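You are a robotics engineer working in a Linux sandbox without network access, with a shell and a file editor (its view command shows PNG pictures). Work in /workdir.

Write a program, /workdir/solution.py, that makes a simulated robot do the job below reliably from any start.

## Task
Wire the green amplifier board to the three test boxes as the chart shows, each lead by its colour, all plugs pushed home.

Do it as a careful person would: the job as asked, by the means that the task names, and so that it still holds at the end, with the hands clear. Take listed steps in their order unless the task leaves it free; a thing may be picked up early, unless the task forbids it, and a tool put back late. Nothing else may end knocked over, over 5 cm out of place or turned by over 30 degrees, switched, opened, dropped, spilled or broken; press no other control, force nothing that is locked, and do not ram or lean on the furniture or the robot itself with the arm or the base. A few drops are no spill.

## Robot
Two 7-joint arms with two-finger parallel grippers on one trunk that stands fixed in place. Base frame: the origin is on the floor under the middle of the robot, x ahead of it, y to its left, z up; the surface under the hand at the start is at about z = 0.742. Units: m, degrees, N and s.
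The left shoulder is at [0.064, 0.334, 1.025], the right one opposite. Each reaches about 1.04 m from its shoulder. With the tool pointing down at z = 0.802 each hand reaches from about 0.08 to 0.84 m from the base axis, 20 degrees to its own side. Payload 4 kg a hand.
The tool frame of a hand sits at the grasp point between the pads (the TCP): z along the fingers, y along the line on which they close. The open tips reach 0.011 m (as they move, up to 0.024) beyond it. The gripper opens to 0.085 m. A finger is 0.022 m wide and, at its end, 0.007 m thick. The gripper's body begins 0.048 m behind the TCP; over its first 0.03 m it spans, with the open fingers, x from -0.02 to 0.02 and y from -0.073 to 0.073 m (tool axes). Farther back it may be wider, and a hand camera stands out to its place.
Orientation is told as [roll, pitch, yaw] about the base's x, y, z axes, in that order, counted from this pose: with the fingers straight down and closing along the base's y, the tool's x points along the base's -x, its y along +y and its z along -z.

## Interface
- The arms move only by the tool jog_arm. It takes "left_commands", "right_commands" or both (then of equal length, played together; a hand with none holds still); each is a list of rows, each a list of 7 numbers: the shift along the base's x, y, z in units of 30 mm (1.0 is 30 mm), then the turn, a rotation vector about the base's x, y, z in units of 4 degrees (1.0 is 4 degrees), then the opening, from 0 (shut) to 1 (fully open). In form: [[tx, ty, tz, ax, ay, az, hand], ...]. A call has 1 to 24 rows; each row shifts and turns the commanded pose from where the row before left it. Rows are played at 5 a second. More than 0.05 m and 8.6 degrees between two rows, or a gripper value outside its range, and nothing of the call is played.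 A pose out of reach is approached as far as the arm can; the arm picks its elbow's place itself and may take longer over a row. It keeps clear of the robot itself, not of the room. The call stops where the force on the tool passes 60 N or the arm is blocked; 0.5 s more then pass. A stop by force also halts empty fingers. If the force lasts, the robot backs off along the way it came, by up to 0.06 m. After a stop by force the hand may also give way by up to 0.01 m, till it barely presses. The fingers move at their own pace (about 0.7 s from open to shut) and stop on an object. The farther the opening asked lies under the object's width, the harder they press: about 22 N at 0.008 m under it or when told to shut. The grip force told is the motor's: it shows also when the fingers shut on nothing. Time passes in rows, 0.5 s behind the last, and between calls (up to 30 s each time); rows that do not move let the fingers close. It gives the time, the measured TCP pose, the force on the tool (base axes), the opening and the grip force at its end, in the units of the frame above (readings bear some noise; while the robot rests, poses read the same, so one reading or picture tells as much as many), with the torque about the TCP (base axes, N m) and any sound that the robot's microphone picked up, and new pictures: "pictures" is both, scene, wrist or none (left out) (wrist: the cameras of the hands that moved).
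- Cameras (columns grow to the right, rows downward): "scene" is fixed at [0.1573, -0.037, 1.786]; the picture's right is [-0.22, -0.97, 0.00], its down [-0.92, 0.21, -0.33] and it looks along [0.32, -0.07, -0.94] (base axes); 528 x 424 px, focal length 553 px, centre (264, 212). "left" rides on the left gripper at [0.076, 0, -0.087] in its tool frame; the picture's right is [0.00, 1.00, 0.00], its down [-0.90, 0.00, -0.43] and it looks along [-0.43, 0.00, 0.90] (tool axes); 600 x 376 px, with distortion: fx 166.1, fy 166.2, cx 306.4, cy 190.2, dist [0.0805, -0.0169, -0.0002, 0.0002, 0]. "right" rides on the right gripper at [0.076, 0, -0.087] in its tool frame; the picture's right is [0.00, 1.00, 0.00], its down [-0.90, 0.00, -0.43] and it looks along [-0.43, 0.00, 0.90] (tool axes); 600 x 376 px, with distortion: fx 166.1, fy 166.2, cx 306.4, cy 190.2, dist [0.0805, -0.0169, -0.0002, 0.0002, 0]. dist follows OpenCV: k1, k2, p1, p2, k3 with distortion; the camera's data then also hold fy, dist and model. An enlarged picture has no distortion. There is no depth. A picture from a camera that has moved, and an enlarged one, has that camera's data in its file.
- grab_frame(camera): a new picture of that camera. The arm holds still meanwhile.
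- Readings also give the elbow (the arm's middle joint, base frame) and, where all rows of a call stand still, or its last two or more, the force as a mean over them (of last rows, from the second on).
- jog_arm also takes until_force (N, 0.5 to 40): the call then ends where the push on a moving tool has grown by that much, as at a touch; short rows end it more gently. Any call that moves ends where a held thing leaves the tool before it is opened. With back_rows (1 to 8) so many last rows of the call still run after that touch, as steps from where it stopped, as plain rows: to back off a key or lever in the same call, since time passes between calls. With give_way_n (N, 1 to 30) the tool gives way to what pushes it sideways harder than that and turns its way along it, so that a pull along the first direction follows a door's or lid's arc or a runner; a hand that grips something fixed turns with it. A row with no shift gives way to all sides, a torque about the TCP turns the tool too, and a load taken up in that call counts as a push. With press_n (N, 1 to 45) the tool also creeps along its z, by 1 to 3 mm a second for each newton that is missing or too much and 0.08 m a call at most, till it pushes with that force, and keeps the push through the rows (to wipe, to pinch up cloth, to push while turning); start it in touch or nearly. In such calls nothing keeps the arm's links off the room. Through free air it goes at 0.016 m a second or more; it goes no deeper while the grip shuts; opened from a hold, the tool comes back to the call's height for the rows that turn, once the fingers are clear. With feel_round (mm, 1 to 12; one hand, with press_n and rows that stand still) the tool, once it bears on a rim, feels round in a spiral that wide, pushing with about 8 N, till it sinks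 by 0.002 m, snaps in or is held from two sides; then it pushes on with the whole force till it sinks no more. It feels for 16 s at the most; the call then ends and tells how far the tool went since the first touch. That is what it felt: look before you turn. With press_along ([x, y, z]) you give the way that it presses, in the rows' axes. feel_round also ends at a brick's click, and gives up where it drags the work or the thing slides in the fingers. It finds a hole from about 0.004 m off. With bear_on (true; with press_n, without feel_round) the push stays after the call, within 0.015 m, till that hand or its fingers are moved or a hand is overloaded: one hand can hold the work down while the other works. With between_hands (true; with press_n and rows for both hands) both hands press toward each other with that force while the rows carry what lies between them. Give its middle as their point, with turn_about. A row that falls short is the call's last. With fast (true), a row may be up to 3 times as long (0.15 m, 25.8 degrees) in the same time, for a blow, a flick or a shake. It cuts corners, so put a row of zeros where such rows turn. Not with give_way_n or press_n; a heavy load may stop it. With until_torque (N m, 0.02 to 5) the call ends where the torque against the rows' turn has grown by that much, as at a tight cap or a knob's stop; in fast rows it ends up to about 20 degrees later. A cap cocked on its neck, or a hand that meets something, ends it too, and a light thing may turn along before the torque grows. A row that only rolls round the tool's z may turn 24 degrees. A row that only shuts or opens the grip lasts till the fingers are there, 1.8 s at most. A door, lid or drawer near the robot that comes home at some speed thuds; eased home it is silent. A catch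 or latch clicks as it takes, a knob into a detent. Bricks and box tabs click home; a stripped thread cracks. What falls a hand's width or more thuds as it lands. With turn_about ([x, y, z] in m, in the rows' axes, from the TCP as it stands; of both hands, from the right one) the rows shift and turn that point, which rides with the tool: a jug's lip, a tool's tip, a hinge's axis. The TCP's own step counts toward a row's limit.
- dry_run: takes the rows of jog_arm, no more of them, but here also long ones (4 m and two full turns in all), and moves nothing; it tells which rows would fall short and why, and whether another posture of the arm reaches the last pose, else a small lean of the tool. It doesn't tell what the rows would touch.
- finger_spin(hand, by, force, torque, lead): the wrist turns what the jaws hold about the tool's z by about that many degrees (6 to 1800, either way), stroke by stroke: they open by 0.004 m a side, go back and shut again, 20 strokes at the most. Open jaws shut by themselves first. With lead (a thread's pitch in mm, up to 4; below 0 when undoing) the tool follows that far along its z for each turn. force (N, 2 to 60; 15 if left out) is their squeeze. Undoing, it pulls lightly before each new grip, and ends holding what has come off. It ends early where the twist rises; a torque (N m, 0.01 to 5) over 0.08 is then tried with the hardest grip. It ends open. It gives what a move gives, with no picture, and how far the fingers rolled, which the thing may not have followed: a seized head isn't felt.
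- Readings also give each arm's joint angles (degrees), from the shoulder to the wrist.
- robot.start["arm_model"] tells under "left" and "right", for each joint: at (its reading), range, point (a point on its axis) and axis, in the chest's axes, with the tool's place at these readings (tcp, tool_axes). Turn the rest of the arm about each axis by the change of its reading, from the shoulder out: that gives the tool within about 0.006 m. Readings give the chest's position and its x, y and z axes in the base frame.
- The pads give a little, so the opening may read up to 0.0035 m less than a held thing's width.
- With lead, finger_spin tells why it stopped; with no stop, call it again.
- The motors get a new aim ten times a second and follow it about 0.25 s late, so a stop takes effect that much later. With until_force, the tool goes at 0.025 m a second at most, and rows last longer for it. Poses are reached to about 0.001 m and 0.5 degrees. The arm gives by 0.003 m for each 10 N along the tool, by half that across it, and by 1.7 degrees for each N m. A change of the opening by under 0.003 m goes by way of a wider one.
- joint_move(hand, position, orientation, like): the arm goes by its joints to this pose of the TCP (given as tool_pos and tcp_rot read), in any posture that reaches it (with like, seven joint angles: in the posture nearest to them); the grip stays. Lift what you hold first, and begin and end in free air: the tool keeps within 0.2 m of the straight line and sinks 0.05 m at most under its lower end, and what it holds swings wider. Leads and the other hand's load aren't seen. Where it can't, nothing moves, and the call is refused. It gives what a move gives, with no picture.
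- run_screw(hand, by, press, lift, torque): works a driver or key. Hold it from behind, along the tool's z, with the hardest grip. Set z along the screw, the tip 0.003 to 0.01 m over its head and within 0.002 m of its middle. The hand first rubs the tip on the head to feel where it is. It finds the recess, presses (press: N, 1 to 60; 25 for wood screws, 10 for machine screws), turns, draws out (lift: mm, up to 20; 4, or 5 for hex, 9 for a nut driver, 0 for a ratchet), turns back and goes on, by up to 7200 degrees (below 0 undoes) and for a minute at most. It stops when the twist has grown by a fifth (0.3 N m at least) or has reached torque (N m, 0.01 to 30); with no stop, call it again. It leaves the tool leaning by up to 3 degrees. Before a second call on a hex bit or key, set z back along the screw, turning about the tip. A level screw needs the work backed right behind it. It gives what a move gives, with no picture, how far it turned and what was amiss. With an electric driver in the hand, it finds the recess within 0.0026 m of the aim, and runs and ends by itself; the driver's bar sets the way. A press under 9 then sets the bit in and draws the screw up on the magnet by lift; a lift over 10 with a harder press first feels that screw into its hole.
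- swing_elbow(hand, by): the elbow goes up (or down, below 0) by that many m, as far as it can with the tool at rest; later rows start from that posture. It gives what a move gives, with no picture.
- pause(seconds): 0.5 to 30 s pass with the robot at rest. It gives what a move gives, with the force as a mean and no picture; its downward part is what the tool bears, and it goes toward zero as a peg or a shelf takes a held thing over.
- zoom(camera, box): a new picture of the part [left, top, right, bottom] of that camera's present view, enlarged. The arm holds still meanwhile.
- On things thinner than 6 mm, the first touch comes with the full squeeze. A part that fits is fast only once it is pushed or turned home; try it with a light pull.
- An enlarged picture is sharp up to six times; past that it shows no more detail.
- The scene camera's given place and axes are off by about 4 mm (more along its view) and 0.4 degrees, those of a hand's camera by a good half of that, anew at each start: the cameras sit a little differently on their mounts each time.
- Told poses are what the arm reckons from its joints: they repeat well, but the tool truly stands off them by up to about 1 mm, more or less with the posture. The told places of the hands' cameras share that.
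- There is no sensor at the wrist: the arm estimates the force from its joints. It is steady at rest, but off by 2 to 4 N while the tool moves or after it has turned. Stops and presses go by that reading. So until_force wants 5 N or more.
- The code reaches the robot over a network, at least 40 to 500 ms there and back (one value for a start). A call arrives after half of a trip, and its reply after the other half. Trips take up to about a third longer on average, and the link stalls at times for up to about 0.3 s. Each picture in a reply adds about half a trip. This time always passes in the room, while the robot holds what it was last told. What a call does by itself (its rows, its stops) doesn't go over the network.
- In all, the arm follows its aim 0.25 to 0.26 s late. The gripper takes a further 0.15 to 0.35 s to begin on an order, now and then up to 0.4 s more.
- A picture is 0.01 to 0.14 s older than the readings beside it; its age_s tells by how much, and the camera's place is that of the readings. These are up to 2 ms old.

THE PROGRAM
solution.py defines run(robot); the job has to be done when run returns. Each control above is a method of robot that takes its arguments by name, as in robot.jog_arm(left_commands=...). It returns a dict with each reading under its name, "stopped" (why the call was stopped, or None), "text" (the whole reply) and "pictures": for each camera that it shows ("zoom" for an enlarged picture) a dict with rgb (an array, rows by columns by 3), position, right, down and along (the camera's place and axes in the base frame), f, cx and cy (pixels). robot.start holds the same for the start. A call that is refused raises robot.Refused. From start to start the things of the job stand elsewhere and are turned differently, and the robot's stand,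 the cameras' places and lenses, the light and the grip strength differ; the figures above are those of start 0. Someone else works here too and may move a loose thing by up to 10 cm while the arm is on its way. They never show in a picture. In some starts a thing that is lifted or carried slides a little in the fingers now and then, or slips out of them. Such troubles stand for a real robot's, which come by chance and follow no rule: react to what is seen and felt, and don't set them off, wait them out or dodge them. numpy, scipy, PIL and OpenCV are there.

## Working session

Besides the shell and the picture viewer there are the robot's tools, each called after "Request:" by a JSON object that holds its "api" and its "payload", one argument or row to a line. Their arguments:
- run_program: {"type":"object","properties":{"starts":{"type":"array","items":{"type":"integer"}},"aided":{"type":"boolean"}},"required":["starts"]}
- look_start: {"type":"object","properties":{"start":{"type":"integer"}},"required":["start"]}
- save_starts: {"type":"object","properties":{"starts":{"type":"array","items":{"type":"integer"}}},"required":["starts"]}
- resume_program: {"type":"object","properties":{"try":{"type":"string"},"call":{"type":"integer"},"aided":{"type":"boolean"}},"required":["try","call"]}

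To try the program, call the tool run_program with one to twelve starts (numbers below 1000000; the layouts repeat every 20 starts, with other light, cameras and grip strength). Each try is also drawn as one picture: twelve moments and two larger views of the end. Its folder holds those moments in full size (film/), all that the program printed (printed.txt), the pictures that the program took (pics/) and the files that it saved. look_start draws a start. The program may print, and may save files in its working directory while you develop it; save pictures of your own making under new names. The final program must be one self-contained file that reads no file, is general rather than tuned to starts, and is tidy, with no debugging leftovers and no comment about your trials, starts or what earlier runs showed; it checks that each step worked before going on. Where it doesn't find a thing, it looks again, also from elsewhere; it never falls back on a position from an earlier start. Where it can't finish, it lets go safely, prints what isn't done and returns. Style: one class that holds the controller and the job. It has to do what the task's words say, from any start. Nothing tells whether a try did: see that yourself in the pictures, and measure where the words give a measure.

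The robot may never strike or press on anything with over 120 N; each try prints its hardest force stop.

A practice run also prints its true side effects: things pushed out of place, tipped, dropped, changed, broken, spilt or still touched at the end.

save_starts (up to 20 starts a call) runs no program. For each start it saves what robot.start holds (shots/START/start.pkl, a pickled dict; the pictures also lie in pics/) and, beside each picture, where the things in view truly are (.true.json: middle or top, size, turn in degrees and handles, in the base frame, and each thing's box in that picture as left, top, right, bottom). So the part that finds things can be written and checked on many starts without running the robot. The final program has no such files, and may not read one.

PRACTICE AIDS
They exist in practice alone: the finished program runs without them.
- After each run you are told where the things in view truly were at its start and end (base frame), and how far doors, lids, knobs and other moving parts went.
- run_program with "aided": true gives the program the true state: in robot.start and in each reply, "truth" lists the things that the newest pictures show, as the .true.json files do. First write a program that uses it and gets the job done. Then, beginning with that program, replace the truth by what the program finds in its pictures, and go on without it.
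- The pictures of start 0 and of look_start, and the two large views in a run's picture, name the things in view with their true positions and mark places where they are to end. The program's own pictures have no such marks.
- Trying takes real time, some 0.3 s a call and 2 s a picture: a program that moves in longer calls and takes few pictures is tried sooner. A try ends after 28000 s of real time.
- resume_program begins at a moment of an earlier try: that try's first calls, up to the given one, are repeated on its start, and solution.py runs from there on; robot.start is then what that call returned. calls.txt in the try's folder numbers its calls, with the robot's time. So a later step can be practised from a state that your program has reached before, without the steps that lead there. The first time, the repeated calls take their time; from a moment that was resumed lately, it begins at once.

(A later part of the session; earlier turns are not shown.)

View /workdir/v/g0.png

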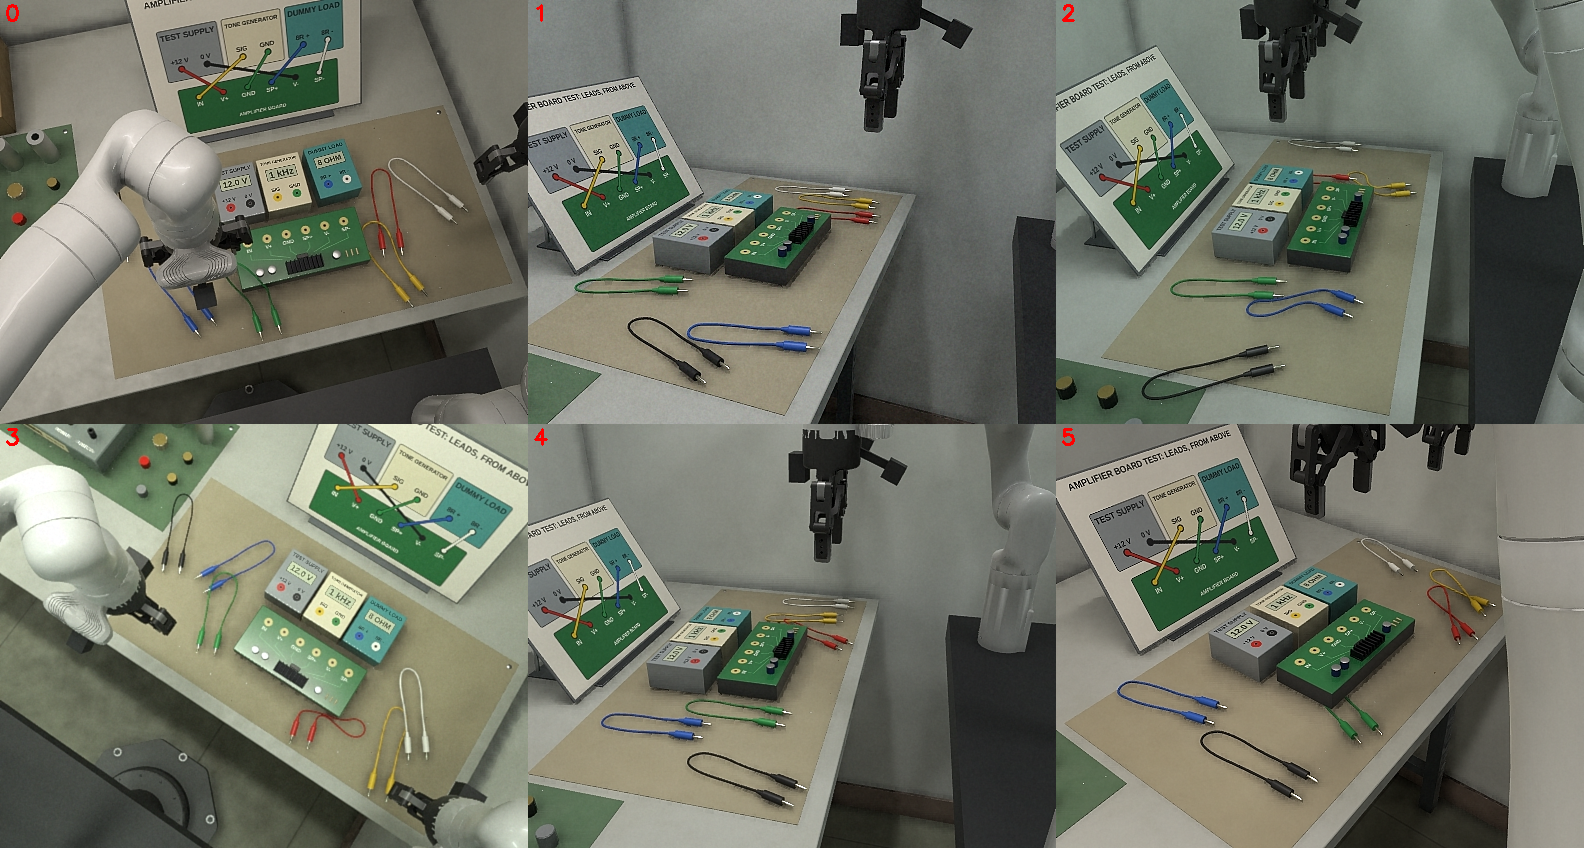

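View /workdir/v/g1.png

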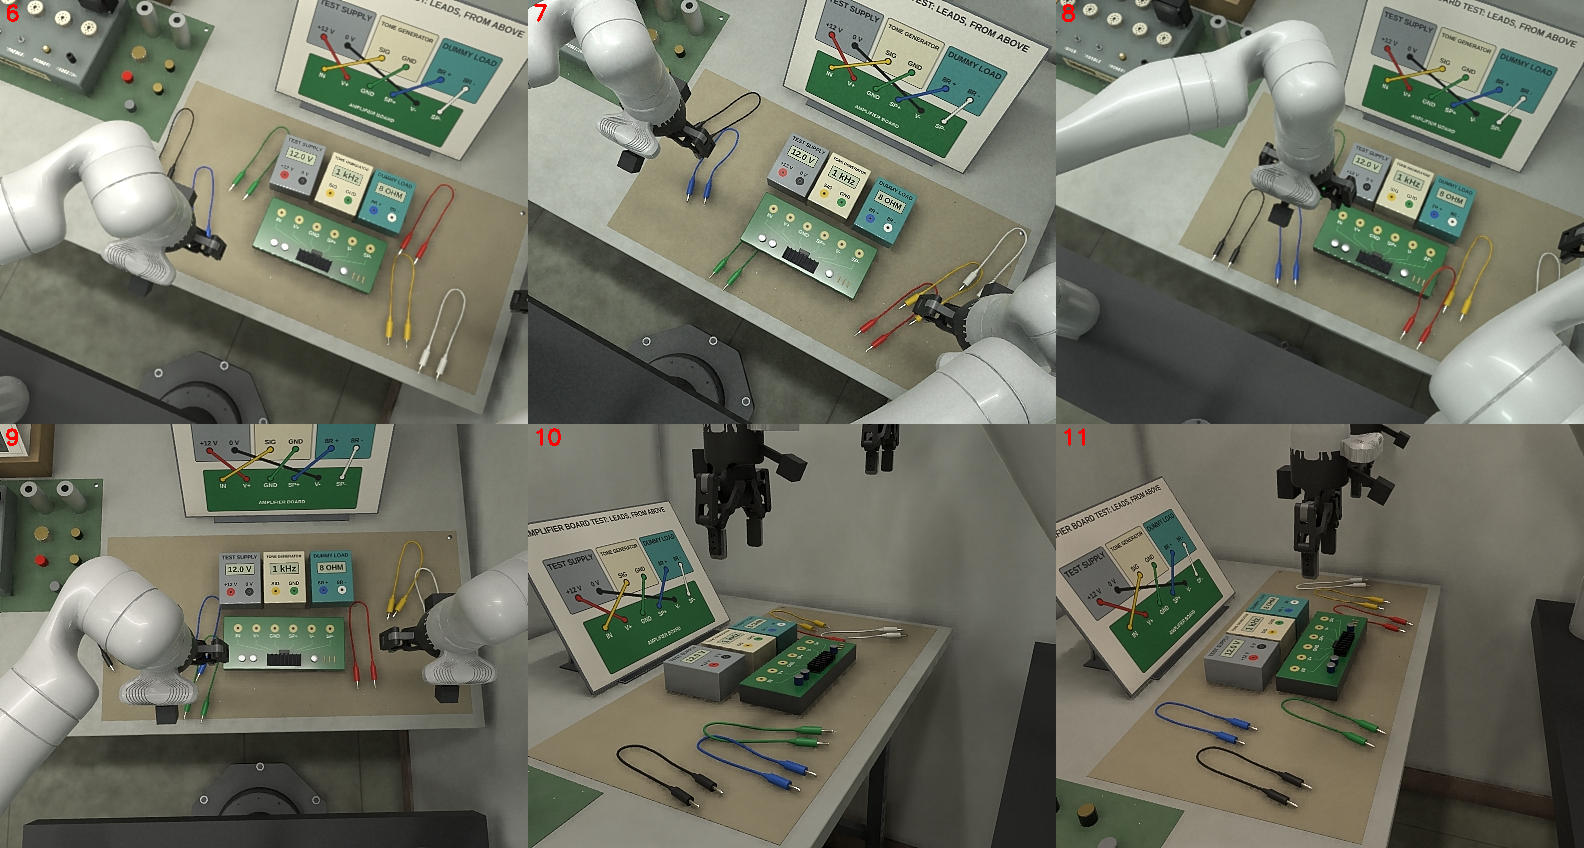

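View /workdir/v/g2.png

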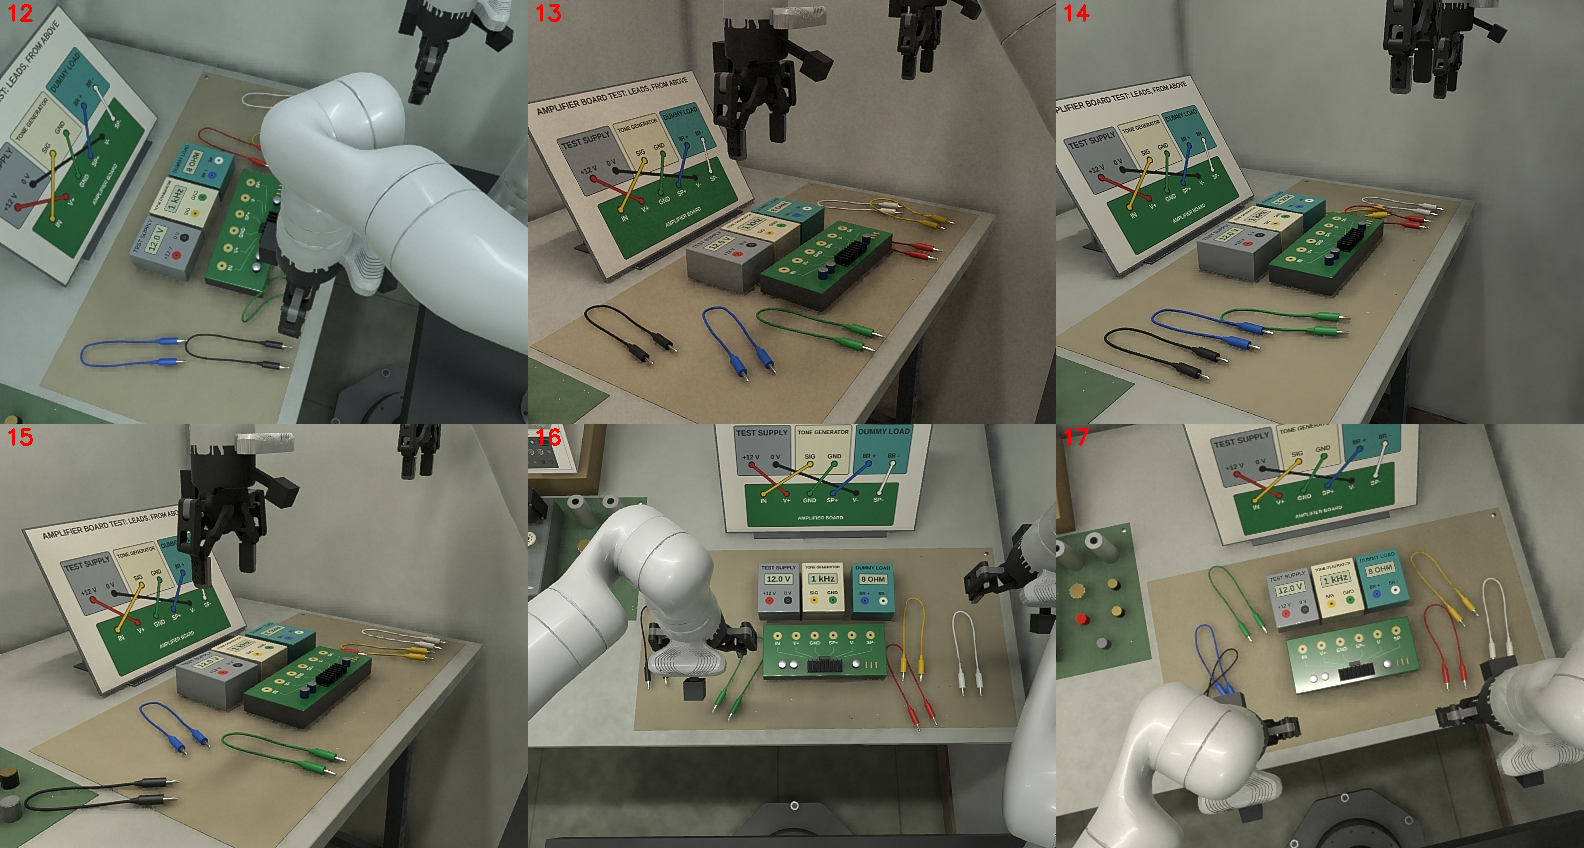

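View /workdir/v/g3.png

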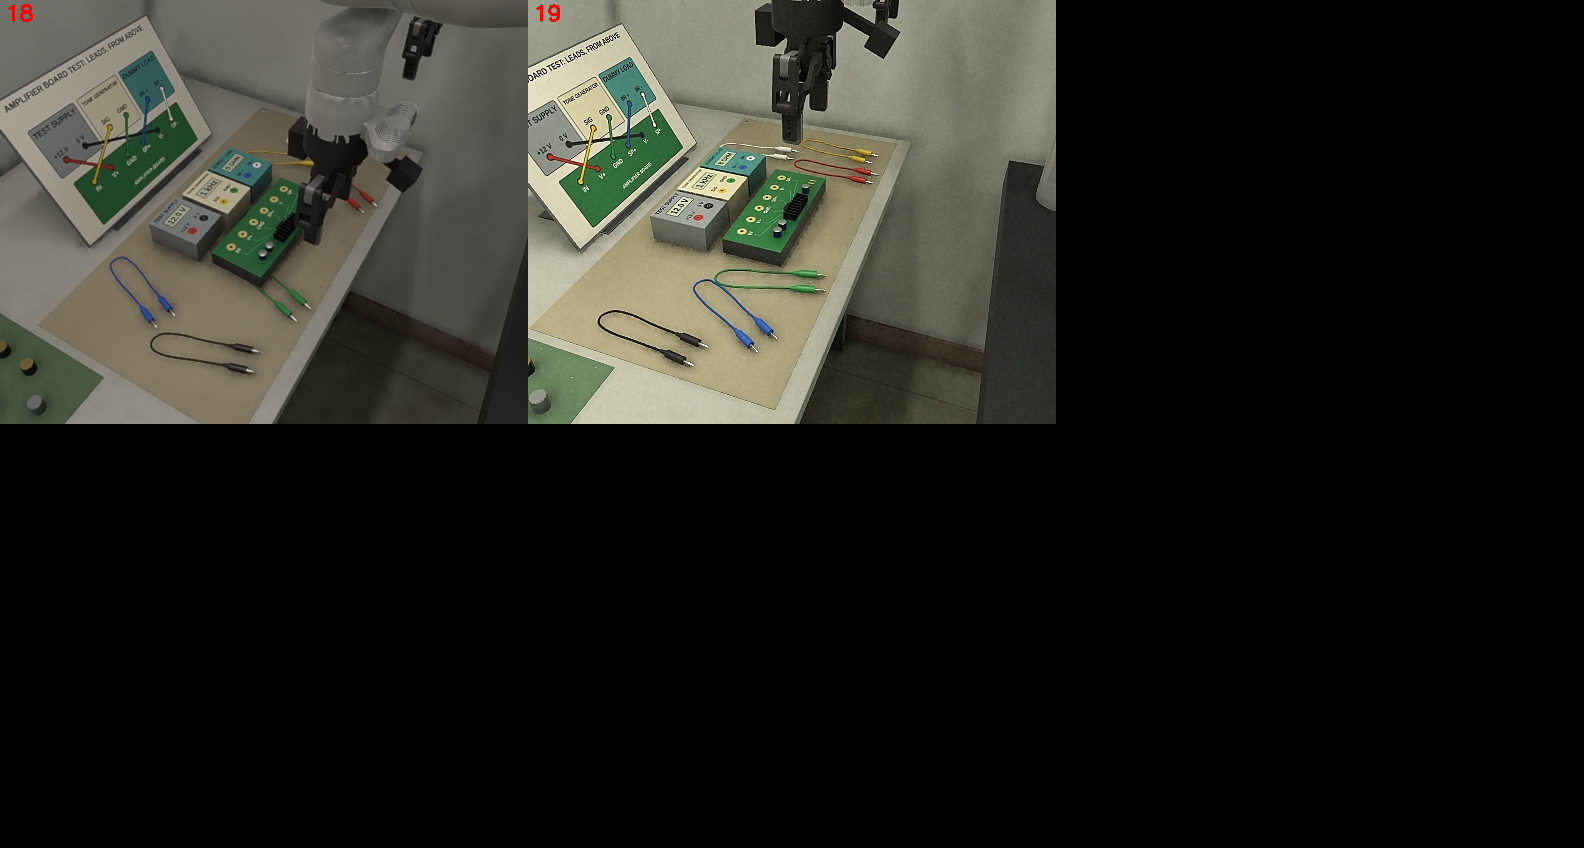

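```bash
cd /workdir; python3 -c "
import json,pickle
for s in range(20):
    th={}
    for c in ['scene','left','right']:
        for t in json.load(open(f'shots/{s}/pics/000_{c}.true.json'))['things']:
            th[(t['name'],tuple(t['centre']))]=t
    d=pickle.load(open(f'shots/{s}/start.pkl','rb'))
    print(s,'scene',d['pictures']['scene']['position'],d['pictures']['scene']['f'],'L',d['left_tool_pos'],'R',d['right_tool_pos'],d['chest position'],d['pictures']['left']['f'])
    print('   ',' | '.join(f\"{k[0][:3]} {k[1][0]:.2f},{k[1][1]:.2f},{k[1][2]:.3f} y{t.get('yaw'):.0f}\"+('' if t['tilt']==90 else f' t{t[\"tilt\"]}') for k,t in th.items() if 'plug' in k[0]), set(k[0] for k in th if 'plug' not in k[0] and 'lead' not in k[0]) or '')
"
```

```text
0 scene [ 0.1573 -0.037   1.786 ] 552.9 L [0.3763, 0.0023, 1.0317] R [0.4023, -0.4874, 1.0091] [-0.0, -0.0, 1.0248] 166.1
    red 0.40,-0.33,0.747 y81 | red 0.39,-0.37,0.747 y81 | bla 0.50,0.19,0.747 y89 | bla 0.50,0.16,0.747 y89 | yel 0.29,-0.34,0.747 y113 | yel 0.30,-0.38,0.747 y113 | gre 0.30,-0.06,0.747 y95 | gre 0.30,-0.10,0.747 y95 | blu 0.33,0.06,0.747 y115 | blu 0.34,0.03,0.747 y115 
1 scene [0.245  0.6935 1.1649] 522.6 L [0.3747, 0.0331, 1.0338] R [0.4409, -0.318, 1.1016] [0.0, 0.0, 1.0248] 166.1
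    red 0.46,-0.30,0.747 y91 | red 0.46,-0.34,0.747 y91 | bla 0.54,0.24,0.747 y67 | bla 0.53,0.21,0.747 y67 | yel 0.48,-0.38,0.747 y90 | yel 0.48,-0.42,0.747 y89 | gre 0.68,0.09,0.747 y108 | gre 0.69,0.05,0.747 y108 | blu 0.44,0.15,0.747 y101 | blu 0.45,0.12,0.747 y101 
2 scene [0.2423 0.7467 1.2926] 526.6 L [0.4515, 0.0881, 1.0474] R [0.5379, -0.4098, 0.9955] [0.0, 0.0, 1.0248] 166.1
    red 0.45,-0.24,0.747 y88 | red 0.44,-0.27,0.747 y88 | bla 0.43,0.29,0.747 y121 | bla 0.45,0.26,0.747 y121 | yel 0.31,-0.23,0.747 y112 | yel 0.32,-0.27,0.747 y112 | gre 0.48,0.14,0.747 y100 | gre 0.49,0.11,0.747 y100 | blu 0.37,0.15,0.747 y74 | blu 0.36,0.12,0.747 y74 
3 scene [ 0.388  -0.1887  1.8122] 525.3 L [0.4543, 0.0729, 1.0463] R [0.4387, -0.4567, 0.9979] [-0.0001, -0.0, 1.0249] 166.1
    red 0.45,-0.23,0.747 y105 | red 0.46,-0.27,0.747 y105 | bla 0.60,0.19,0.747 y115 | bla 0.61,0.15,0.747 y115 | yel 0.45,-0.42,0.747 y106 | yel 0.46,-0.45,0.747 y106 | gre 0.50,0.03,0.747 y110 | gre 0.51,-0.01,0.747 y110 | blu 0.62,0.10,0.747 y63 | blu 0.61,0.07,0.747 y63 
4 scene [0.2561 0.7282 1.2365] 506.9 L [0.3734, 0.0447, 1.0424] R [0.4608, -0.4248, 1.0314] [0.0001, -0.0, 1.0248] 166.1
    red 0.41,-0.22,0.747 y58 | red 0.39,-0.25,0.747 y60 | bla 0.40,0.23,0.747 y75 | bla 0.39,0.20,0.747 y75 | yel 0.43,-0.35,0.748 y101 | yel 0.44,-0.38,0.747 y101 | gre 0.46,0.07,0.747 y87 | gre 0.46,0.04,0.747 y87 | blu 0.58,0.14,0.747 y91 | blu 0.58,0.10,0.747 y91 
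5 scene [0.095  0.5817 1.3532] 582.5 L [0.4557, 0.0632, 1.0935] R [0.4761, -0.2616, 1.0482] [0.0, 0.0, 1.0247] 166.1
    red 0.40,-0.23,0.747 y-142 | red 0.39,-0.26,0.747 y-121 | bla 0.42,0.22,0.747 y93 | bla 0.43,0.18,0.747 y93 | yel 0.41,-0.34,0.748 y-128 t89 | yel 0.41,-0.36,0.749 y-96 t95 | gre 0.42,0.08,0.748 y68 t92 | gre 0.40,0.04,0.748 y68 | blu 0.61,0.19,0.747 y104 | blu 0.62,0.16,0.747 y104 
6 scene [ 0.3796 -0.0789  1.7827] 508.4 L [0.4516, 0.0866, 1.0282] R [0.5536, -0.4654, 1.0005] [-0.0001, -0.0, 1.0247] 166.1
    red 0.64,-0.28,0.747 y80 | red 0.64,-0.32,0.747 y80 | bla 0.59,0.26,0.747 y93 | bla 0.59,0.23,0.747 y93 | yel 0.47,-0.31,0.747 y105 | yel 0.47,-0.34,0.747 y105 | gre 0.64,0.09,0.747 y77 | gre 0.63,0.05,0.747 y77 | blu 0.49,0.13,0.747 y109 | blu 0.50,0.10,0.747 y109 
7 scene [ 0.3538 -0.2277  1.7904] 526.4 L [0.5367, 0.0881, 0.9918] R [0.4649, -0.4206, 1.0581] [0.0001, -0.0, 1.0249] 166.1
    red 0.43,-0.34,0.747 y64 | red 0.42,-0.37,0.747 y64 | bla 0.63,0.16,0.747 y63 | bla 0.61,0.13,0.747 y63 | yel 0.52,-0.40,0.748 y61 t89 | yel 0.50,-0.43,0.747 y60 | gre 0.40,-0.03,0.748 y78 | gre 0.39,-0.07,0.747 y78 | blu 0.51,0.10,0.747 y107 | blu 0.52,0.07,0.747 y107 
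8 scene [ 0.1074 -0.1787  1.8121] 535.4 L [0.3746, -0.0377, 1.0439] R [0.4227, -0.4634, 1.0784] [-0.0, -0.0001, 1.0248] 166.1
    red 0.30,-0.28,0.747 y81 | red 0.29,-0.31,0.747 y81 | bla 0.29,0.13,0.747 y89 | bla 0.28,0.10,0.747 y89 | yel 0.38,-0.33,0.747 y87 | yel 0.38,-0.37,0.747 y87 | gre 0.48,0.03,0.747 y92 | gre 0.49,-0.01,0.747 y92 | blu 0.29,-0.00,0.747 y111 | blu 0.31,-0.04,0.747 y111 
9 scene [ 0.3454 -0.02    1.8096] 509.8 L [0.4493, 0.0996, 1.0629] R [0.4701, -0.2723, 1.0105] [0.0, -0.0, 1.0248] 166.1
    red 0.45,-0.22,0.747 y93 | red 0.45,-0.25,0.747 y93 | bla 0.49,0.30,0.747 y121 | bla 0.51,0.27,0.747 y121 | yel 0.59,-0.30,0.747 y74 | yel 0.59,-0.32,0.748 y56 t88 | gre 0.39,0.14,0.747 y75 | gre 0.38,0.10,0.747 y75 | blu 0.48,0.14,0.747 y65 | blu 0.47,0.11,0.747 y65 
10 scene [0.1445 0.7286 1.1554] 544.9 L [0.5316, 0.1125, 1.0153] R [0.4656, -0.281, 1.0969] [0.0001, -0.0001, 1.0249] 166.1
    red 0.54,-0.23,0.747 y76 | red 0.53,-0.27,0.747 y76 | bla 0.50,0.30,0.747 y74 | bla 0.49,0.27,0.747 y74 | yel 0.62,-0.32,0.747 y65 | yel 0.60,-0.35,0.747 y65 | gre 0.42,0.12,0.747 y108 | gre 0.43,0.09,0.747 y111 | blu 0.41,0.22,0.747 y81 | blu 0.41,0.19,0.747 y85 
11 scene [0.3473 0.7224 1.2837] 509.3 L [0.5372, 0.0814, 1.0133] R [0.577, -0.3645, 1.0] [0.0, 0.0001, 1.0249] 166.1
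    red 0.46,-0.22,0.747 y72 | red 0.45,-0.25,0.747 y72 | bla 0.53,0.28,0.747 y76 | bla 0.53,0.24,0.747 y76 | yel 0.53,-0.30,0.747 y78 | yel 0.52,-0.34,0.747 y81 | gre 0.46,0.14,0.747 y72 | gre 0.45,0.10,0.747 y72 | blu 0.65,0.19,0.747 y80 | blu 0.64,0.16,0.747 y80 
12 scene [0.3529 0.2827 1.6471] 518.1 L [0.3749, 0.032, 1.0363] R [0.2934, -0.3534, 1.0593] [0.0, -0.0, 1.0249] 166.1
    red 0.55,-0.34,0.747 y81 | red 0.55,-0.37,0.747 y81 | bla 0.40,0.06,0.747 y99 | bla 0.40,0.03,0.747 y99 | yel 0.43,-0.36,0.747 y110 | yel 0.44,-0.40,0.747 y110 | gre 0.38,-0.08,0.747 y117 | gre 0.40,-0.12,0.747 y118 | blu 0.57,0.11,0.747 y109 | blu 0.58,0.08,0.747 y109 
13 scene [0.1359 0.7031 1.1983] 582.5 L [0.5326, 0.1072, 1.0038] R [0.4639, -0.2827, 1.0498] [-0.0002, -0.0, 1.025] 166.1
    red 0.40,-0.20,0.747 y93 | red 0.40,-0.23,0.747 y93 | bla 0.62,0.26,0.747 y76 | bla 0.61,0.23,0.747 y76 | yel 0.43,-0.34,0.747 y79 | yel 0.42,-0.37,0.747 y79 | gre 0.39,0.10,0.747 y92 | gre 0.39,0.07,0.747 y92 | blu 0.49,0.22,0.747 y56 | blu 0.47,0.19,0.747 y56 
14 scene [0.2831 0.7047 1.1685] 531.2 L [0.4486, 0.1007, 1.0827] R [0.4927, -0.3047, 1.0126] [-0.0001, 0.0, 1.0249] 166.1
    red 0.52,-0.26,0.747 y91 | red 0.52,-0.30,0.747 y91 | bla 0.65,0.29,0.747 y87 | bla 0.65,0.26,0.747 y87 | yel 0.60,-0.29,0.747 y124 | yel 0.62,-0.32,0.747 y123 | gre 0.53,0.14,0.747 y108 | gre 0.54,0.11,0.747 y108 | blu 0.62,0.22,0.747 y91 | blu 0.62,0.18,0.747 y91 
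15 scene [0.0851 0.7286 1.175 ] 577.0 L [0.5168, 0.1685, 1.0043] R [0.4493, -0.3063, 1.0969] [-0.0001, -0.0001, 1.0247] 166.1
    red 0.53,-0.23,0.747 y99 | red 0.54,-0.27,0.747 y98 | bla 0.53,0.31,0.747 y128 | bla 0.55,0.28,0.747 y128 | yel 0.42,-0.31,0.747 y104 | yel 0.43,-0.35,0.747 y104 | gre 0.40,0.14,0.747 y94 | gre 0.40,0.10,0.747 y94 | blu 0.59,0.20,0.747 y67 | blu 0.57,0.16,0.747 y67 
16 scene [ 0.2274 -0.0107  1.7746] 513.7 L [0.4442, 0.1172, 1.0364] R [0.5235, -0.3307, 1.051] [0.0, -0.0, 1.0246] 166.1
    red 0.38,-0.25,0.747 y110 | red 0.40,-0.28,0.747 y110 | bla 0.48,0.29,0.747 y100 | bla 0.48,0.26,0.747 y100 | yel 0.49,-0.23,0.747 y84 | yel 0.48,-0.27,0.747 y84 | gre 0.42,0.14,0.747 y63 | gre 0.41,0.11,0.747 y63 | blu 0.56,0.20,0.747 y116 | blu 0.57,0.16,0.747 y116 
17 scene [0.4245 0.0225 1.8043] 522.7 L [0.443, 0.1231, 1.0584] R [0.4134, -0.2003, 1.0787] [0.0001, -0.0, 1.0248] 166.1
    red 0.48,-0.25,0.747 y84 | red 0.48,-0.28,0.747 y84 | bla 0.53,0.28,0.747 y-142 | bla 0.51,0.25,0.748 y-115 t93 | yel 0.60,-0.30,0.747 y115 | yel 0.62,-0.33,0.747 y115 | gre 0.66,0.13,0.747 y111 | gre 0.68,0.10,0.747 y111 | blu 0.55,0.20,0.748 y114 t88 | blu 0.54,0.18,0.747 y105 
18 scene [0.2957 0.5355 1.4896] 505.9 L [0.4488, 0.0999, 1.0327] R [0.46, -0.2895, 1.0586] [0.0, 0.0001, 1.0247] 166.1
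    red 0.51,-0.22,0.747 y63 | red 0.49,-0.25,0.747 y63 | bla 0.52,0.21,0.747 y106 | bla 0.53,0.18,0.747 y106 | yel 0.65,-0.30,0.747 y115 | yel 0.66,-0.33,0.747 y115 | gre 0.51,0.08,0.747 y72 | gre 0.50,0.05,0.747 y72 | blu 0.71,0.21,0.747 y69 | blu 0.69,0.18,0.747 y69 
19 scene [0.2387 0.7017 1.3565] 542.5 L [0.4334, 0.1542, 1.0793] R [0.4412, -0.3175, 1.0657] [-0.0001, 0.0, 1.0249] 166.1
    red 0.45,-0.26,0.747 y86 | red 0.45,-0.29,0.747 y86 | bla 0.57,0.29,0.747 y83 | bla 0.57,0.25,0.747 y83 | yel 0.47,-0.34,0.747 y81 | yel 0.47,-0.37,0.747 y81 | gre 0.45,0.09,0.747 y104 | gre 0.46,0.06,0.747 y104 | blu 0.50,0.23,0.747 y61 | blu 0.48,0.20,0.747 y61 
```

```bash
cd /workdir; cat > lib0.py <<'EOF'
import numpy as np, cv2, pickle, os, time
from scipy.spatial.transform import Rotation as Rot
R0=np.diag([-1.,1,-1])
def rpy(r,p,y): return Rot.from_euler('xyz',[r,p,y],degrees=True).as_matrix()@R0
class B:
    def __init__(s,robot):
        s.r=robot; s.last=robot.start; s.n=0
        s.op={h:min(1,robot.start[h+'_finger_gap']/0.085) for h in('left','right')}
        s.st=dict(robot.start)
    def upd(s,r):
        s.last=r; s.st.update(r); return r
    def pose(s,h): return np.array(s.st[h+'_tool_pos']),rpy(*s.st[h+'_tcp_rot'])
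    def move(s,h,p,R=None,op=None,step=0.04,astep=8,**kw):
        p0,Ra=s.pose(h)
        if R is None: R=Ra
        if op is not None: s.op[h]=op
        d=np.array(p)-p0; w=Rot.from_matrix(R@Ra.T).as_rotvec(degrees=True)
        n=int(max(1,np.ceil(np.linalg.norm(d)/step),np.ceil(np.linalg.norm(w)/astep)))
        rows=[[*(d/n/0.03),*(w/n/4),s.op[h]]]*n
        for i in range(0,n,24):
            r=s.upd(s.r.jog_arm(**{h+'_commands':[list(map(float,x)) for x in rows[i:i+24]]},**kw))
            if r['stopped']: print('STOP',r['stopped']); break
        p1,R1=s.pose(h)
        print(h,'t',r['clock'],'at',p1,'err',np.round((p1-p)*1000,1),round(np.degrees(Rot.from_matrix(R@R1.T).magnitude()),2),'F',r[h+'_contact_force'],'gap',r[h+'_finger_gap'],r[h+'_grasp_force'],'q',r[h+'_joint angles'])
        return r
    def grip(s,h,op,n=1):
        s.op[h]=op
        r=s.upd(s.r.jog_arm(**{h+'_commands':[[0,0,0,0,0,0,op]]*n}))
        print('grip',r[h+'_finger_gap'],r[h+'_grasp_force'],r[h+'_contact_force']); return r
    def keep(s,pic,name):
        pic=dict(pic); pic['state']={k:v for k,v in s.st.items() if k not in('pictures','arm_model')}
        pickle.dump(pic,open(f'{name}.pkl','wb')); cv2.imwrite(f'{name}.png',pic['rgb'][...,::-1]); return pic
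    def grab(s,cam,name):
        r=s.upd(s.r.grab_frame(camera=cam)); return s.keep(r['pictures'][cam],name)
    def zoom(s,cam,box,name):
        r=s.upd(s.r.zoom(camera=cam,box=[int(b) for b in box])); return s.keep(r['pictures']['zoom'],name)
def proj(pic,P):
    P=np.atleast_2d(P)-pic['position']
    x,y,z=P@pic['right'],P@pic['down'],P@pic['along']; x=x/z;y=y/z
    if 'dist' in pic and pic['dist'] is not None:
        k1,k2,p1,p2,k3=pic['dist']; r2=x*x+y*y; g=1+k1*r2+k2*r2*r2+k3*r2**3
        x,y=x*g+2*p1*x*y+p2*(r2+2*x*x),y*g+p1*(r2+2*y*y)+2*p2*x*y
    return np.c_[x*pic['f']+pic['cx'],y*pic.get('fy',pic['f'])+pic['cy']]
def ray(pic,uv):
    uv=np.atleast_2d(uv).astype(float)
    xy=np.c_[(uv[:,0]-pic['cx'])/pic['f'],(uv[:,1]-pic['cy'])/pic.get('fy',pic['f'])]
    if 'dist' in pic and pic['dist'] is not None:
        xy=cv2.undistortPoints(xy[:,None],np.eye(3),np.array(pic['dist']))[:,0]
    d=xy[:,:1]*pic['right']+xy[:,1:]*pic['down']+pic['along']
    return d/np.linalg.norm(d,axis=1,keepdims=True)
def onz(pic,uv,z):
    d=ray(pic,uv); return pic['position']+d*((z-pic['position'][2])/d[:,2:])
EOF
cat lib0.py > solution.py; cat >> solution.py <<'EOF'
def run(robot):
    print(os.getcwd(), os.listdir('.'), os.path.exists('/workdir/lib0.py'))
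    b=B(robot)
    r=b.move('left',[0.50,-0.15,0.90],rpy(0,0,0))
    print(r['text'], r.keys())
    p=b.grab('left','a0')
    print(b.last['text'], b.last.keys())
    z=b.zoom('left',[180,40,440,220],'a1')
    print(b.last['text'],{k:v for k,v in z.items() if k not in('rgb','state')},z['rgb'].shape)
    z=b.zoom('left',[250,100,350,200],'a2')
    print({k:v for k,v in z.items() if k not in('rgb','state')},z['rgb'].shape)
    b.move('left',[0.45,-0.15,0.95],rpy(0,-35,0))
    b.grab('left','a3')
    b.zoom('left',[180,40,440,220],'a4')
    b.move('left',[0.36,0.045,0.80],rpy(0,0,0))
    p=b.grab('left','a5')
    u=proj(p,[0.335,0.045,0.747])[0]
    b.zoom('left',[u[0]-60,u[1]-50,u[0]+60,u[1]+70],'a6')
    b.grip('left',0)
    b.grab('left','a7')
    b.zoom('scene',[200,120,400,300],'a8')
    b.zoom('scene',[120,0,380,150],'a9')
EOF
```

```text
(no output)
```

Request:
{"api": "run_program", "payload": {
  "starts": [0]
}}

```text
start 0: the program ran to its end; ended at 13 s after 14 calls; force stops 0; side effects: none; picture: runs/003_start0/film.png
truly, at the start (base frame, m): red test lead middle [0.489, -0.364, 0.744]; red plug middle [0.397, -0.332, 0.747], turned 81.0 degrees; red plug middle [0.392, -0.368, 0.747], turned 81.0 degrees; black test lead middle [0.597, 0.175, 0.744]; black plug middle [0.502, 0.193, 0.747], turned 89.0 degrees; black plug middle [0.502, 0.157, 0.747], turned 89.0 degrees; yellow test lead middle [0.386, -0.329, 0.746]; yellow plug middle [0.29, -0.341, 0.747], turned 113.0 degrees; yellow plug middle [0.304, -0.375, 0.747], turned 113.0 degrees; green test lead middle [0.377, -0.055, 0.773]; green plug middle [0.298, -0.06, 0.747], turned 95.0 degrees; green plug middle [0.301, -0.096, 0.747], turned 95.0 degrees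; blue test lead middle [0.42, 0.083, 0.744]; blue plug middle [0.327, 0.06, 0.747], turned 115.0 degrees; blue plug middle [0.342, 0.027, 0.747], turned 115.0 degrees; white test lead middle [0.514, -0.439, 0.744]
truly, at the end (base frame, m): red test lead middle [0.489, -0.364, 0.744]; red plug middle [0.397, -0.332, 0.747], turned 81.0 degrees; red plug middle [0.392, -0.368, 0.747], turned 81.0 degrees; black test lead middle [0.597, 0.175, 0.744]; black plug middle [0.502, 0.193, 0.747], turned 89.0 degrees; black plug middle [0.502, 0.157, 0.747], turned 89.0 degrees; yellow test lead middle [0.386, -0.329, 0.746]; yellow plug middle [0.29, -0.341, 0.747], turned 113.0 degrees; yellow plug middle [0.304, -0.375, 0.747], turned 113.0 degrees; green test lead middle [0.377, -0.055, 0.773]; green plug middle [0.298, -0.06, 0.747], turned 95.0 degrees; green plug middle [0.301, -0.096, 0.747], turned 95.0 degrees; blue test lead middle [0.42, 0.083, 0.744]; blue plug middle [0.327, 0.06, 0.747], turned 115.0 degrees; blue plug middle [0.342, 0.027, 0.747], turned 115.0 degrees; white test lead middle [0.514, -0.439, 0.744]
/workdir/runs/003_start0 ['.link', 'solution.py', 'printed.txt', 'pics'] True
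left t 2.6 at [ 0.5002 -0.1507  0.9009] err [ 0.2 -0.7  0.9] 0.1 F [0.0, -1.0, 0.3] gap 0.0851 0.2 q [45.2, 54.9, -6.5, 45.9, 5.4, 79.4, 130.0]
clock: 2.6
left_tool_pos: [0.5002, -0.1507, 0.9009]
left_tcp_rot: [0.0, 0.0, 0.1]
left_contact_force: [0.0, -1.0, 0.3]
left_wrist_torque: [0.23, 0.16, 0.0]
left_finger_gap: 0.0851
left_grasp_force: 0.2
left_joint angles: [45.2, 54.9, -6.5, 45.9, 5.4, 79.4, 130.0]
left_elbow: [0.3061, 0.0901, 1.267]
right_tool_pos: [0.4023, -0.4874, 1.0091]
right_tcp_rot: [0.1, 0.1, 0.1]
right_contact_force: [0.2, 0.6, 0.2]
right_wrist_torque: [-0.12, 0.02, -0.11]
right_finger_gap: 0.0851
right_grasp_force: 0.1
right_joint angles: [2.0, 12.6, 33.2, 101.1, -7.4, 68.6, -146.6]
right_elbow: [0.1549, -0.3331, 1.4349]
left joints allow a turn about the tool's z of: [50.0, -330.0]
chest position: [-0.0, -0.0, 1.0248]
chest axes: [[1.0, 0.0, 0.0], [0.0, 1.0, 0.0], [0.0, 0.0, 1.0]] dict_keys(['stopped', 'text', 'clock', 'left_tool_pos', 'left_tcp_rot', 'left_contact_force', 'left_wrist_torque', 'left_finger_gap', 'left_grasp_force', 'left_joint angles', 'left_elbow', 'right_tool_pos', 'right_tcp_rot', 'right_contact_force', 'right_wrist_torque', 'right_finger_gap', 'right_grasp_force', 'right_joint angles', 'right_elbow', "left joints allow a turn about the tool's z of", 'chest position', 'chest axes', 'pictures'])
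taken dict_keys(['stopped', 'text', 'taken', 'pictures'])
2.18 times; it has an f, cx and cy of its own {'position': array([ 0.4235, -0.1507,  0.9872]), 'right': array([-0.0017,  1.    ,  0.0013]), 'down': array([9.033e-01, 9.000e-04, 4.291e-01]), 'along': array([ 0.4291,  0.002 , -0.9033]), 'f': 362.4, 'cx': 292.9, 'cy': 311.6, 'age_s': 0.079} (377, 600, 3)
{'position': array([ 0.4235, -0.1507,  0.9873]), 'right': array([-0.0017,  1.    ,  0.0013]), 'down': array([0.9032, 0.001 , 0.4292]), 'along': array([ 0.4292,  0.0019, -0.9032]), 'f': 638.3, 'cx': 324.1, 'cy': 338.8, 'age_s': 0.092} (377, 600, 3)
left t 6.2 at [ 0.4506 -0.1497  0.948 ] err [ 0.6  0.3 -2. ] 0.22 F [0.1, -0.6, 1.1] gap 0.0851 0.0 q [74.3, 37.4, 13.9, 83.6, 31.5, 48.1, 96.8]
left t 9.2 at [0.3599 0.0449 0.8007] err [-0.1 -0.1  0.7] 0.5 F [0.5, 0.3, 0.3] gap 0.0851 0.1 q [36.9, 35.0, -8.9, 111.6, 8.7, 33.8, 128.9]
grip 0.0 17.8 [0.5, -0.4, 0.5]
```

```bash
cd /workdir; cat > mont.py <<'EOF'
import sys,cv2,numpy as np
def mont(files,out,cols=2,scale=1.0):
    ims=[cv2.imread(f) if isinstance(f,str) else f for f in files]
    if scale!=1: ims=[cv2.resize(i,None,fx=scale,fy=scale,interpolation=cv2.INTER_AREA if scale<1 else cv2.INTER_CUBIC) for i in ims]
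    h=max(i.shape[0] for i in ims); w=max(i.shape[1] for i in ims)
    rows=(len(ims)+cols-1)//cols
    M=np.zeros((rows*h,cols*w,3),np.uint8)
    for k,i in enumerate(ims):
        i=i.copy()
        if isinstance(files[k],str): cv2.putText(i,files[k].split('/')[-1][:-4],(3,14),0,0.5,(0,255,255),1)
        M[k//cols*h:k//cols*h+i.shape[0],k%cols*w:k%cols*w+i.shape[1]]=i
    cv2.imwrite(out,M)
if __name__=='__main__':
    mont(sys.argv[3:],'/workdir/v/m.png',int(sys.argv[1]),float(sys.argv[2]))
EOF
cd runs/003_start0; ls . pics; cat calls.txt | cut -c1-150; python3 ../../mont.py 3 1 a[0-8].png
```

```text
.:
a0.pkl
a0.png
a1.pkl
a1.png
a2.pkl
a2.png
a3.pkl
a3.png
a4.pkl
a4.png
a5.pkl
a5.png
a6.pkl
a6.png
a7.pkl
a7.png
a8.pkl
a8.png
a9.pkl
a9.png
calls.txt
film
film.png
pics
printed.txt
solution.py

pics:
000_left.json
000_left.png
000_right.json
000_right.png
000_scene.json
000_scene.png
002_left.json
002_left.png
003_zoom.json
003_zoom.png
004_zoom.json
004_zoom.png
007_left.json
007_left.png
008_zoom.json
008_zoom.png
010_left.json
010_left.png
011_zoom.json
011_zoom.png
014_left.json
014_left.png
015_zoom.json
015_zoom.png
016_zoom.json
016_zoom.png
1 2.6 s jog_arm
2 2.9 s grab_frame
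3 3.2 s zoom
4 3.6 s zoom
5 6.2 s jog_arm
6 6.5 s grab_frame
7 6.9 s zoom
8 9.2 s jog_arm
9 9.4 s grab_frame
10 9.8 s zoom
11 12.1 s jog_arm
12 12.4 s grab_frame
13 12.8 s zoom
14 13.1 s zoom
```

View /workdir/v/m.png

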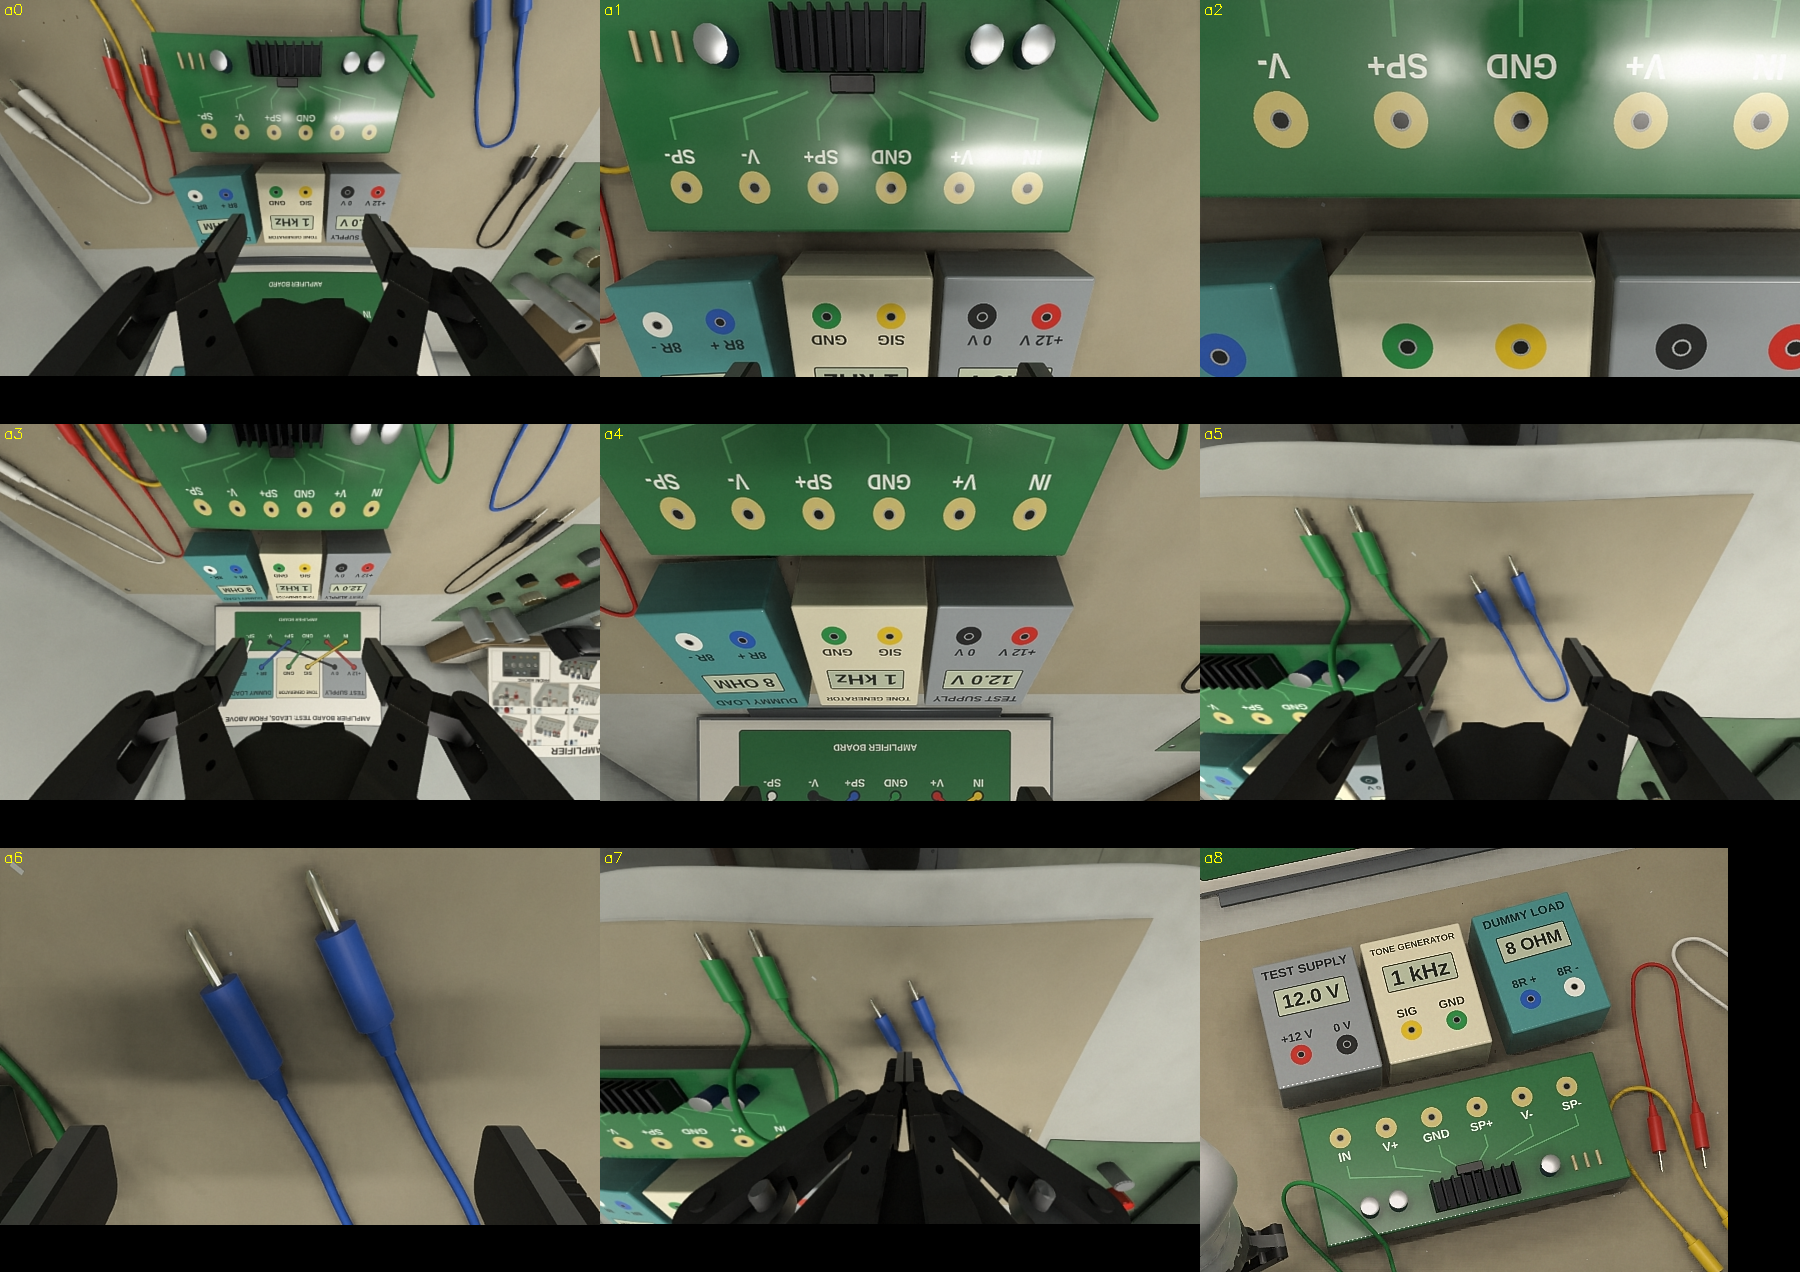

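```bash
cd /workdir; cat > t1.py <<'EOF'
from lib0 import *
np.set_printoptions(precision=4,suppress=True)
L=lambda n:pickle.load(open(f'runs/003_start0/{n}.pkl','rb'))
def tri(obs):
    A=np.zeros((3,3));b=np.zeros(3)
    for p,uv in obs:
        d=ray(p,uv)[0];M=np.eye(3)-np.outer(d,d);A+=M;b+=M@p['position']
    return np.linalg.solve(A,b)
a1,a4,a8,a6=L('a1'),L('a4'),L('a8'),L('a6')
u1=[(686,187),(755,187),(823,187),(891,187),(959,187),(1027,187),(657,324),(720,322),(826,316),(891,316),(982,316),(1046,316)]
u4=[(678,514),(748,514),(819,514),(889,514),(959,514),(1030,514),(689,642),(742,640),(834,636),(889,636),(969,636),(1024,636)]
u8=[(1566,1086),(1521,1096),(1477,1107),(1431,1117),(1386,1127),(1340,1138),(1574,986),(1530,998),(1456,1020),(1411,1030),(1347,1044),(1301,1054)]
for a,b,c in zip(u1,u4,u8):
    print(tri([(a1,(a[0]-600,a[1])),(a4,(b[0]-600,b[1]-424))]),tri([(a1,(a[0]-600,a[1])),(a4,(b[0]-600,b[1]-424)),(a8,(c[0]-1200,c[1]-848))]))
P=onz(a6,np.array([(311,872),(336,932),(370,1022),(386,1053),(316,940),(354,922),(190,930),(220,985),(262,1073),(279,1096)])-[0,848],0.748)
print(P,np.linalg.norm(np.diff(P,axis=0),axis=1))
print(onz(a8,np.array([(1299,1119),(1592,1053),(1630,1177),(1328,1249),(1370,1207),(1430,1182),(1520,1192)])-[1200,848],0.775))
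print(onz(a8,np.array([(1254,967),(1352,948),(1381,1066),(1280,1089),(1567,894),(1609,1007)])-[1200,848],0.785))
EOF
python3 t1.py; python3 -c "
import cv2
a=cv2.imread('/workdir/runs/003_start0/a9.png');cv2.imwrite('/workdir/v/m.png',cv2.resize(a,None,fx=2,fy=2))"
```

```text
[ 0.4473 -0.2636  0.7781] [ 0.4473 -0.2609  0.782 ]
[ 0.4472 -0.2261  0.7781] [ 0.4474 -0.2239  0.7816]
[ 0.4471 -0.1885  0.7783] [ 0.4479 -0.1874  0.7788]
[ 0.4471 -0.1513  0.7784] [ 0.4491 -0.15    0.7749]
[ 0.447  -0.1141  0.7786] [ 0.4497 -0.112   0.7727]
[ 0.4469 -0.0766  0.7787] [ 0.4498 -0.0733  0.7717]
[ 0.5216 -0.2886  0.7978] [ 0.5241 -0.2883  0.797 ]
[ 0.5209 -0.2522  0.7966] [ 0.5228 -0.2511  0.7962]
[ 0.5165 -0.189   0.7974] [ 0.5198 -0.1881  0.7939]
[ 0.5165 -0.1516  0.7974] [ 0.5213 -0.1502  0.7911]
[ 0.5164 -0.0982  0.7976] [ 0.5218 -0.0953  0.7902]
[ 0.5162 -0.0611  0.7978] [ 0.5219 -0.0567  0.79  ]
[[0.299  0.0477 0.748 ]
 [0.3141 0.0544 0.748 ]
 [0.3397 0.0647 0.748 ]
 [0.3495 0.0699 0.748 ]
 [0.3162 0.0491 0.748 ]
 [0.3115 0.059  0.748 ]
 [0.3134 0.0158 0.748 ]
 [0.3286 0.0227 0.748 ]
 [0.356  0.0333 0.748 ]
 [0.3639 0.0382 0.748 ]] [0.0165 0.0276 0.0111 0.0392 0.011  0.0432 0.0166 0.0294 0.0093]
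[[ 0.473  -0.0427  0.775 ]
 [ 0.4747 -0.2901  0.775 ]
 [ 0.3666 -0.2905  0.775 ]
 [ 0.3637 -0.0432  0.775 ]
 [ 0.3891 -0.0827  0.775 ]
 [ 0.3983 -0.1338  0.775 ]
 [ 0.3743 -0.2017  0.775 ]]
[[ 0.6085 -0.033   0.785 ]
 [ 0.6072 -0.1167  0.785 ]
 [ 0.4992 -0.1169  0.785 ]
 [ 0.4982 -0.0328  0.785 ]
 [ 0.6154 -0.3067  0.785 ]
 [ 0.5074 -0.3125  0.785 ]]
```

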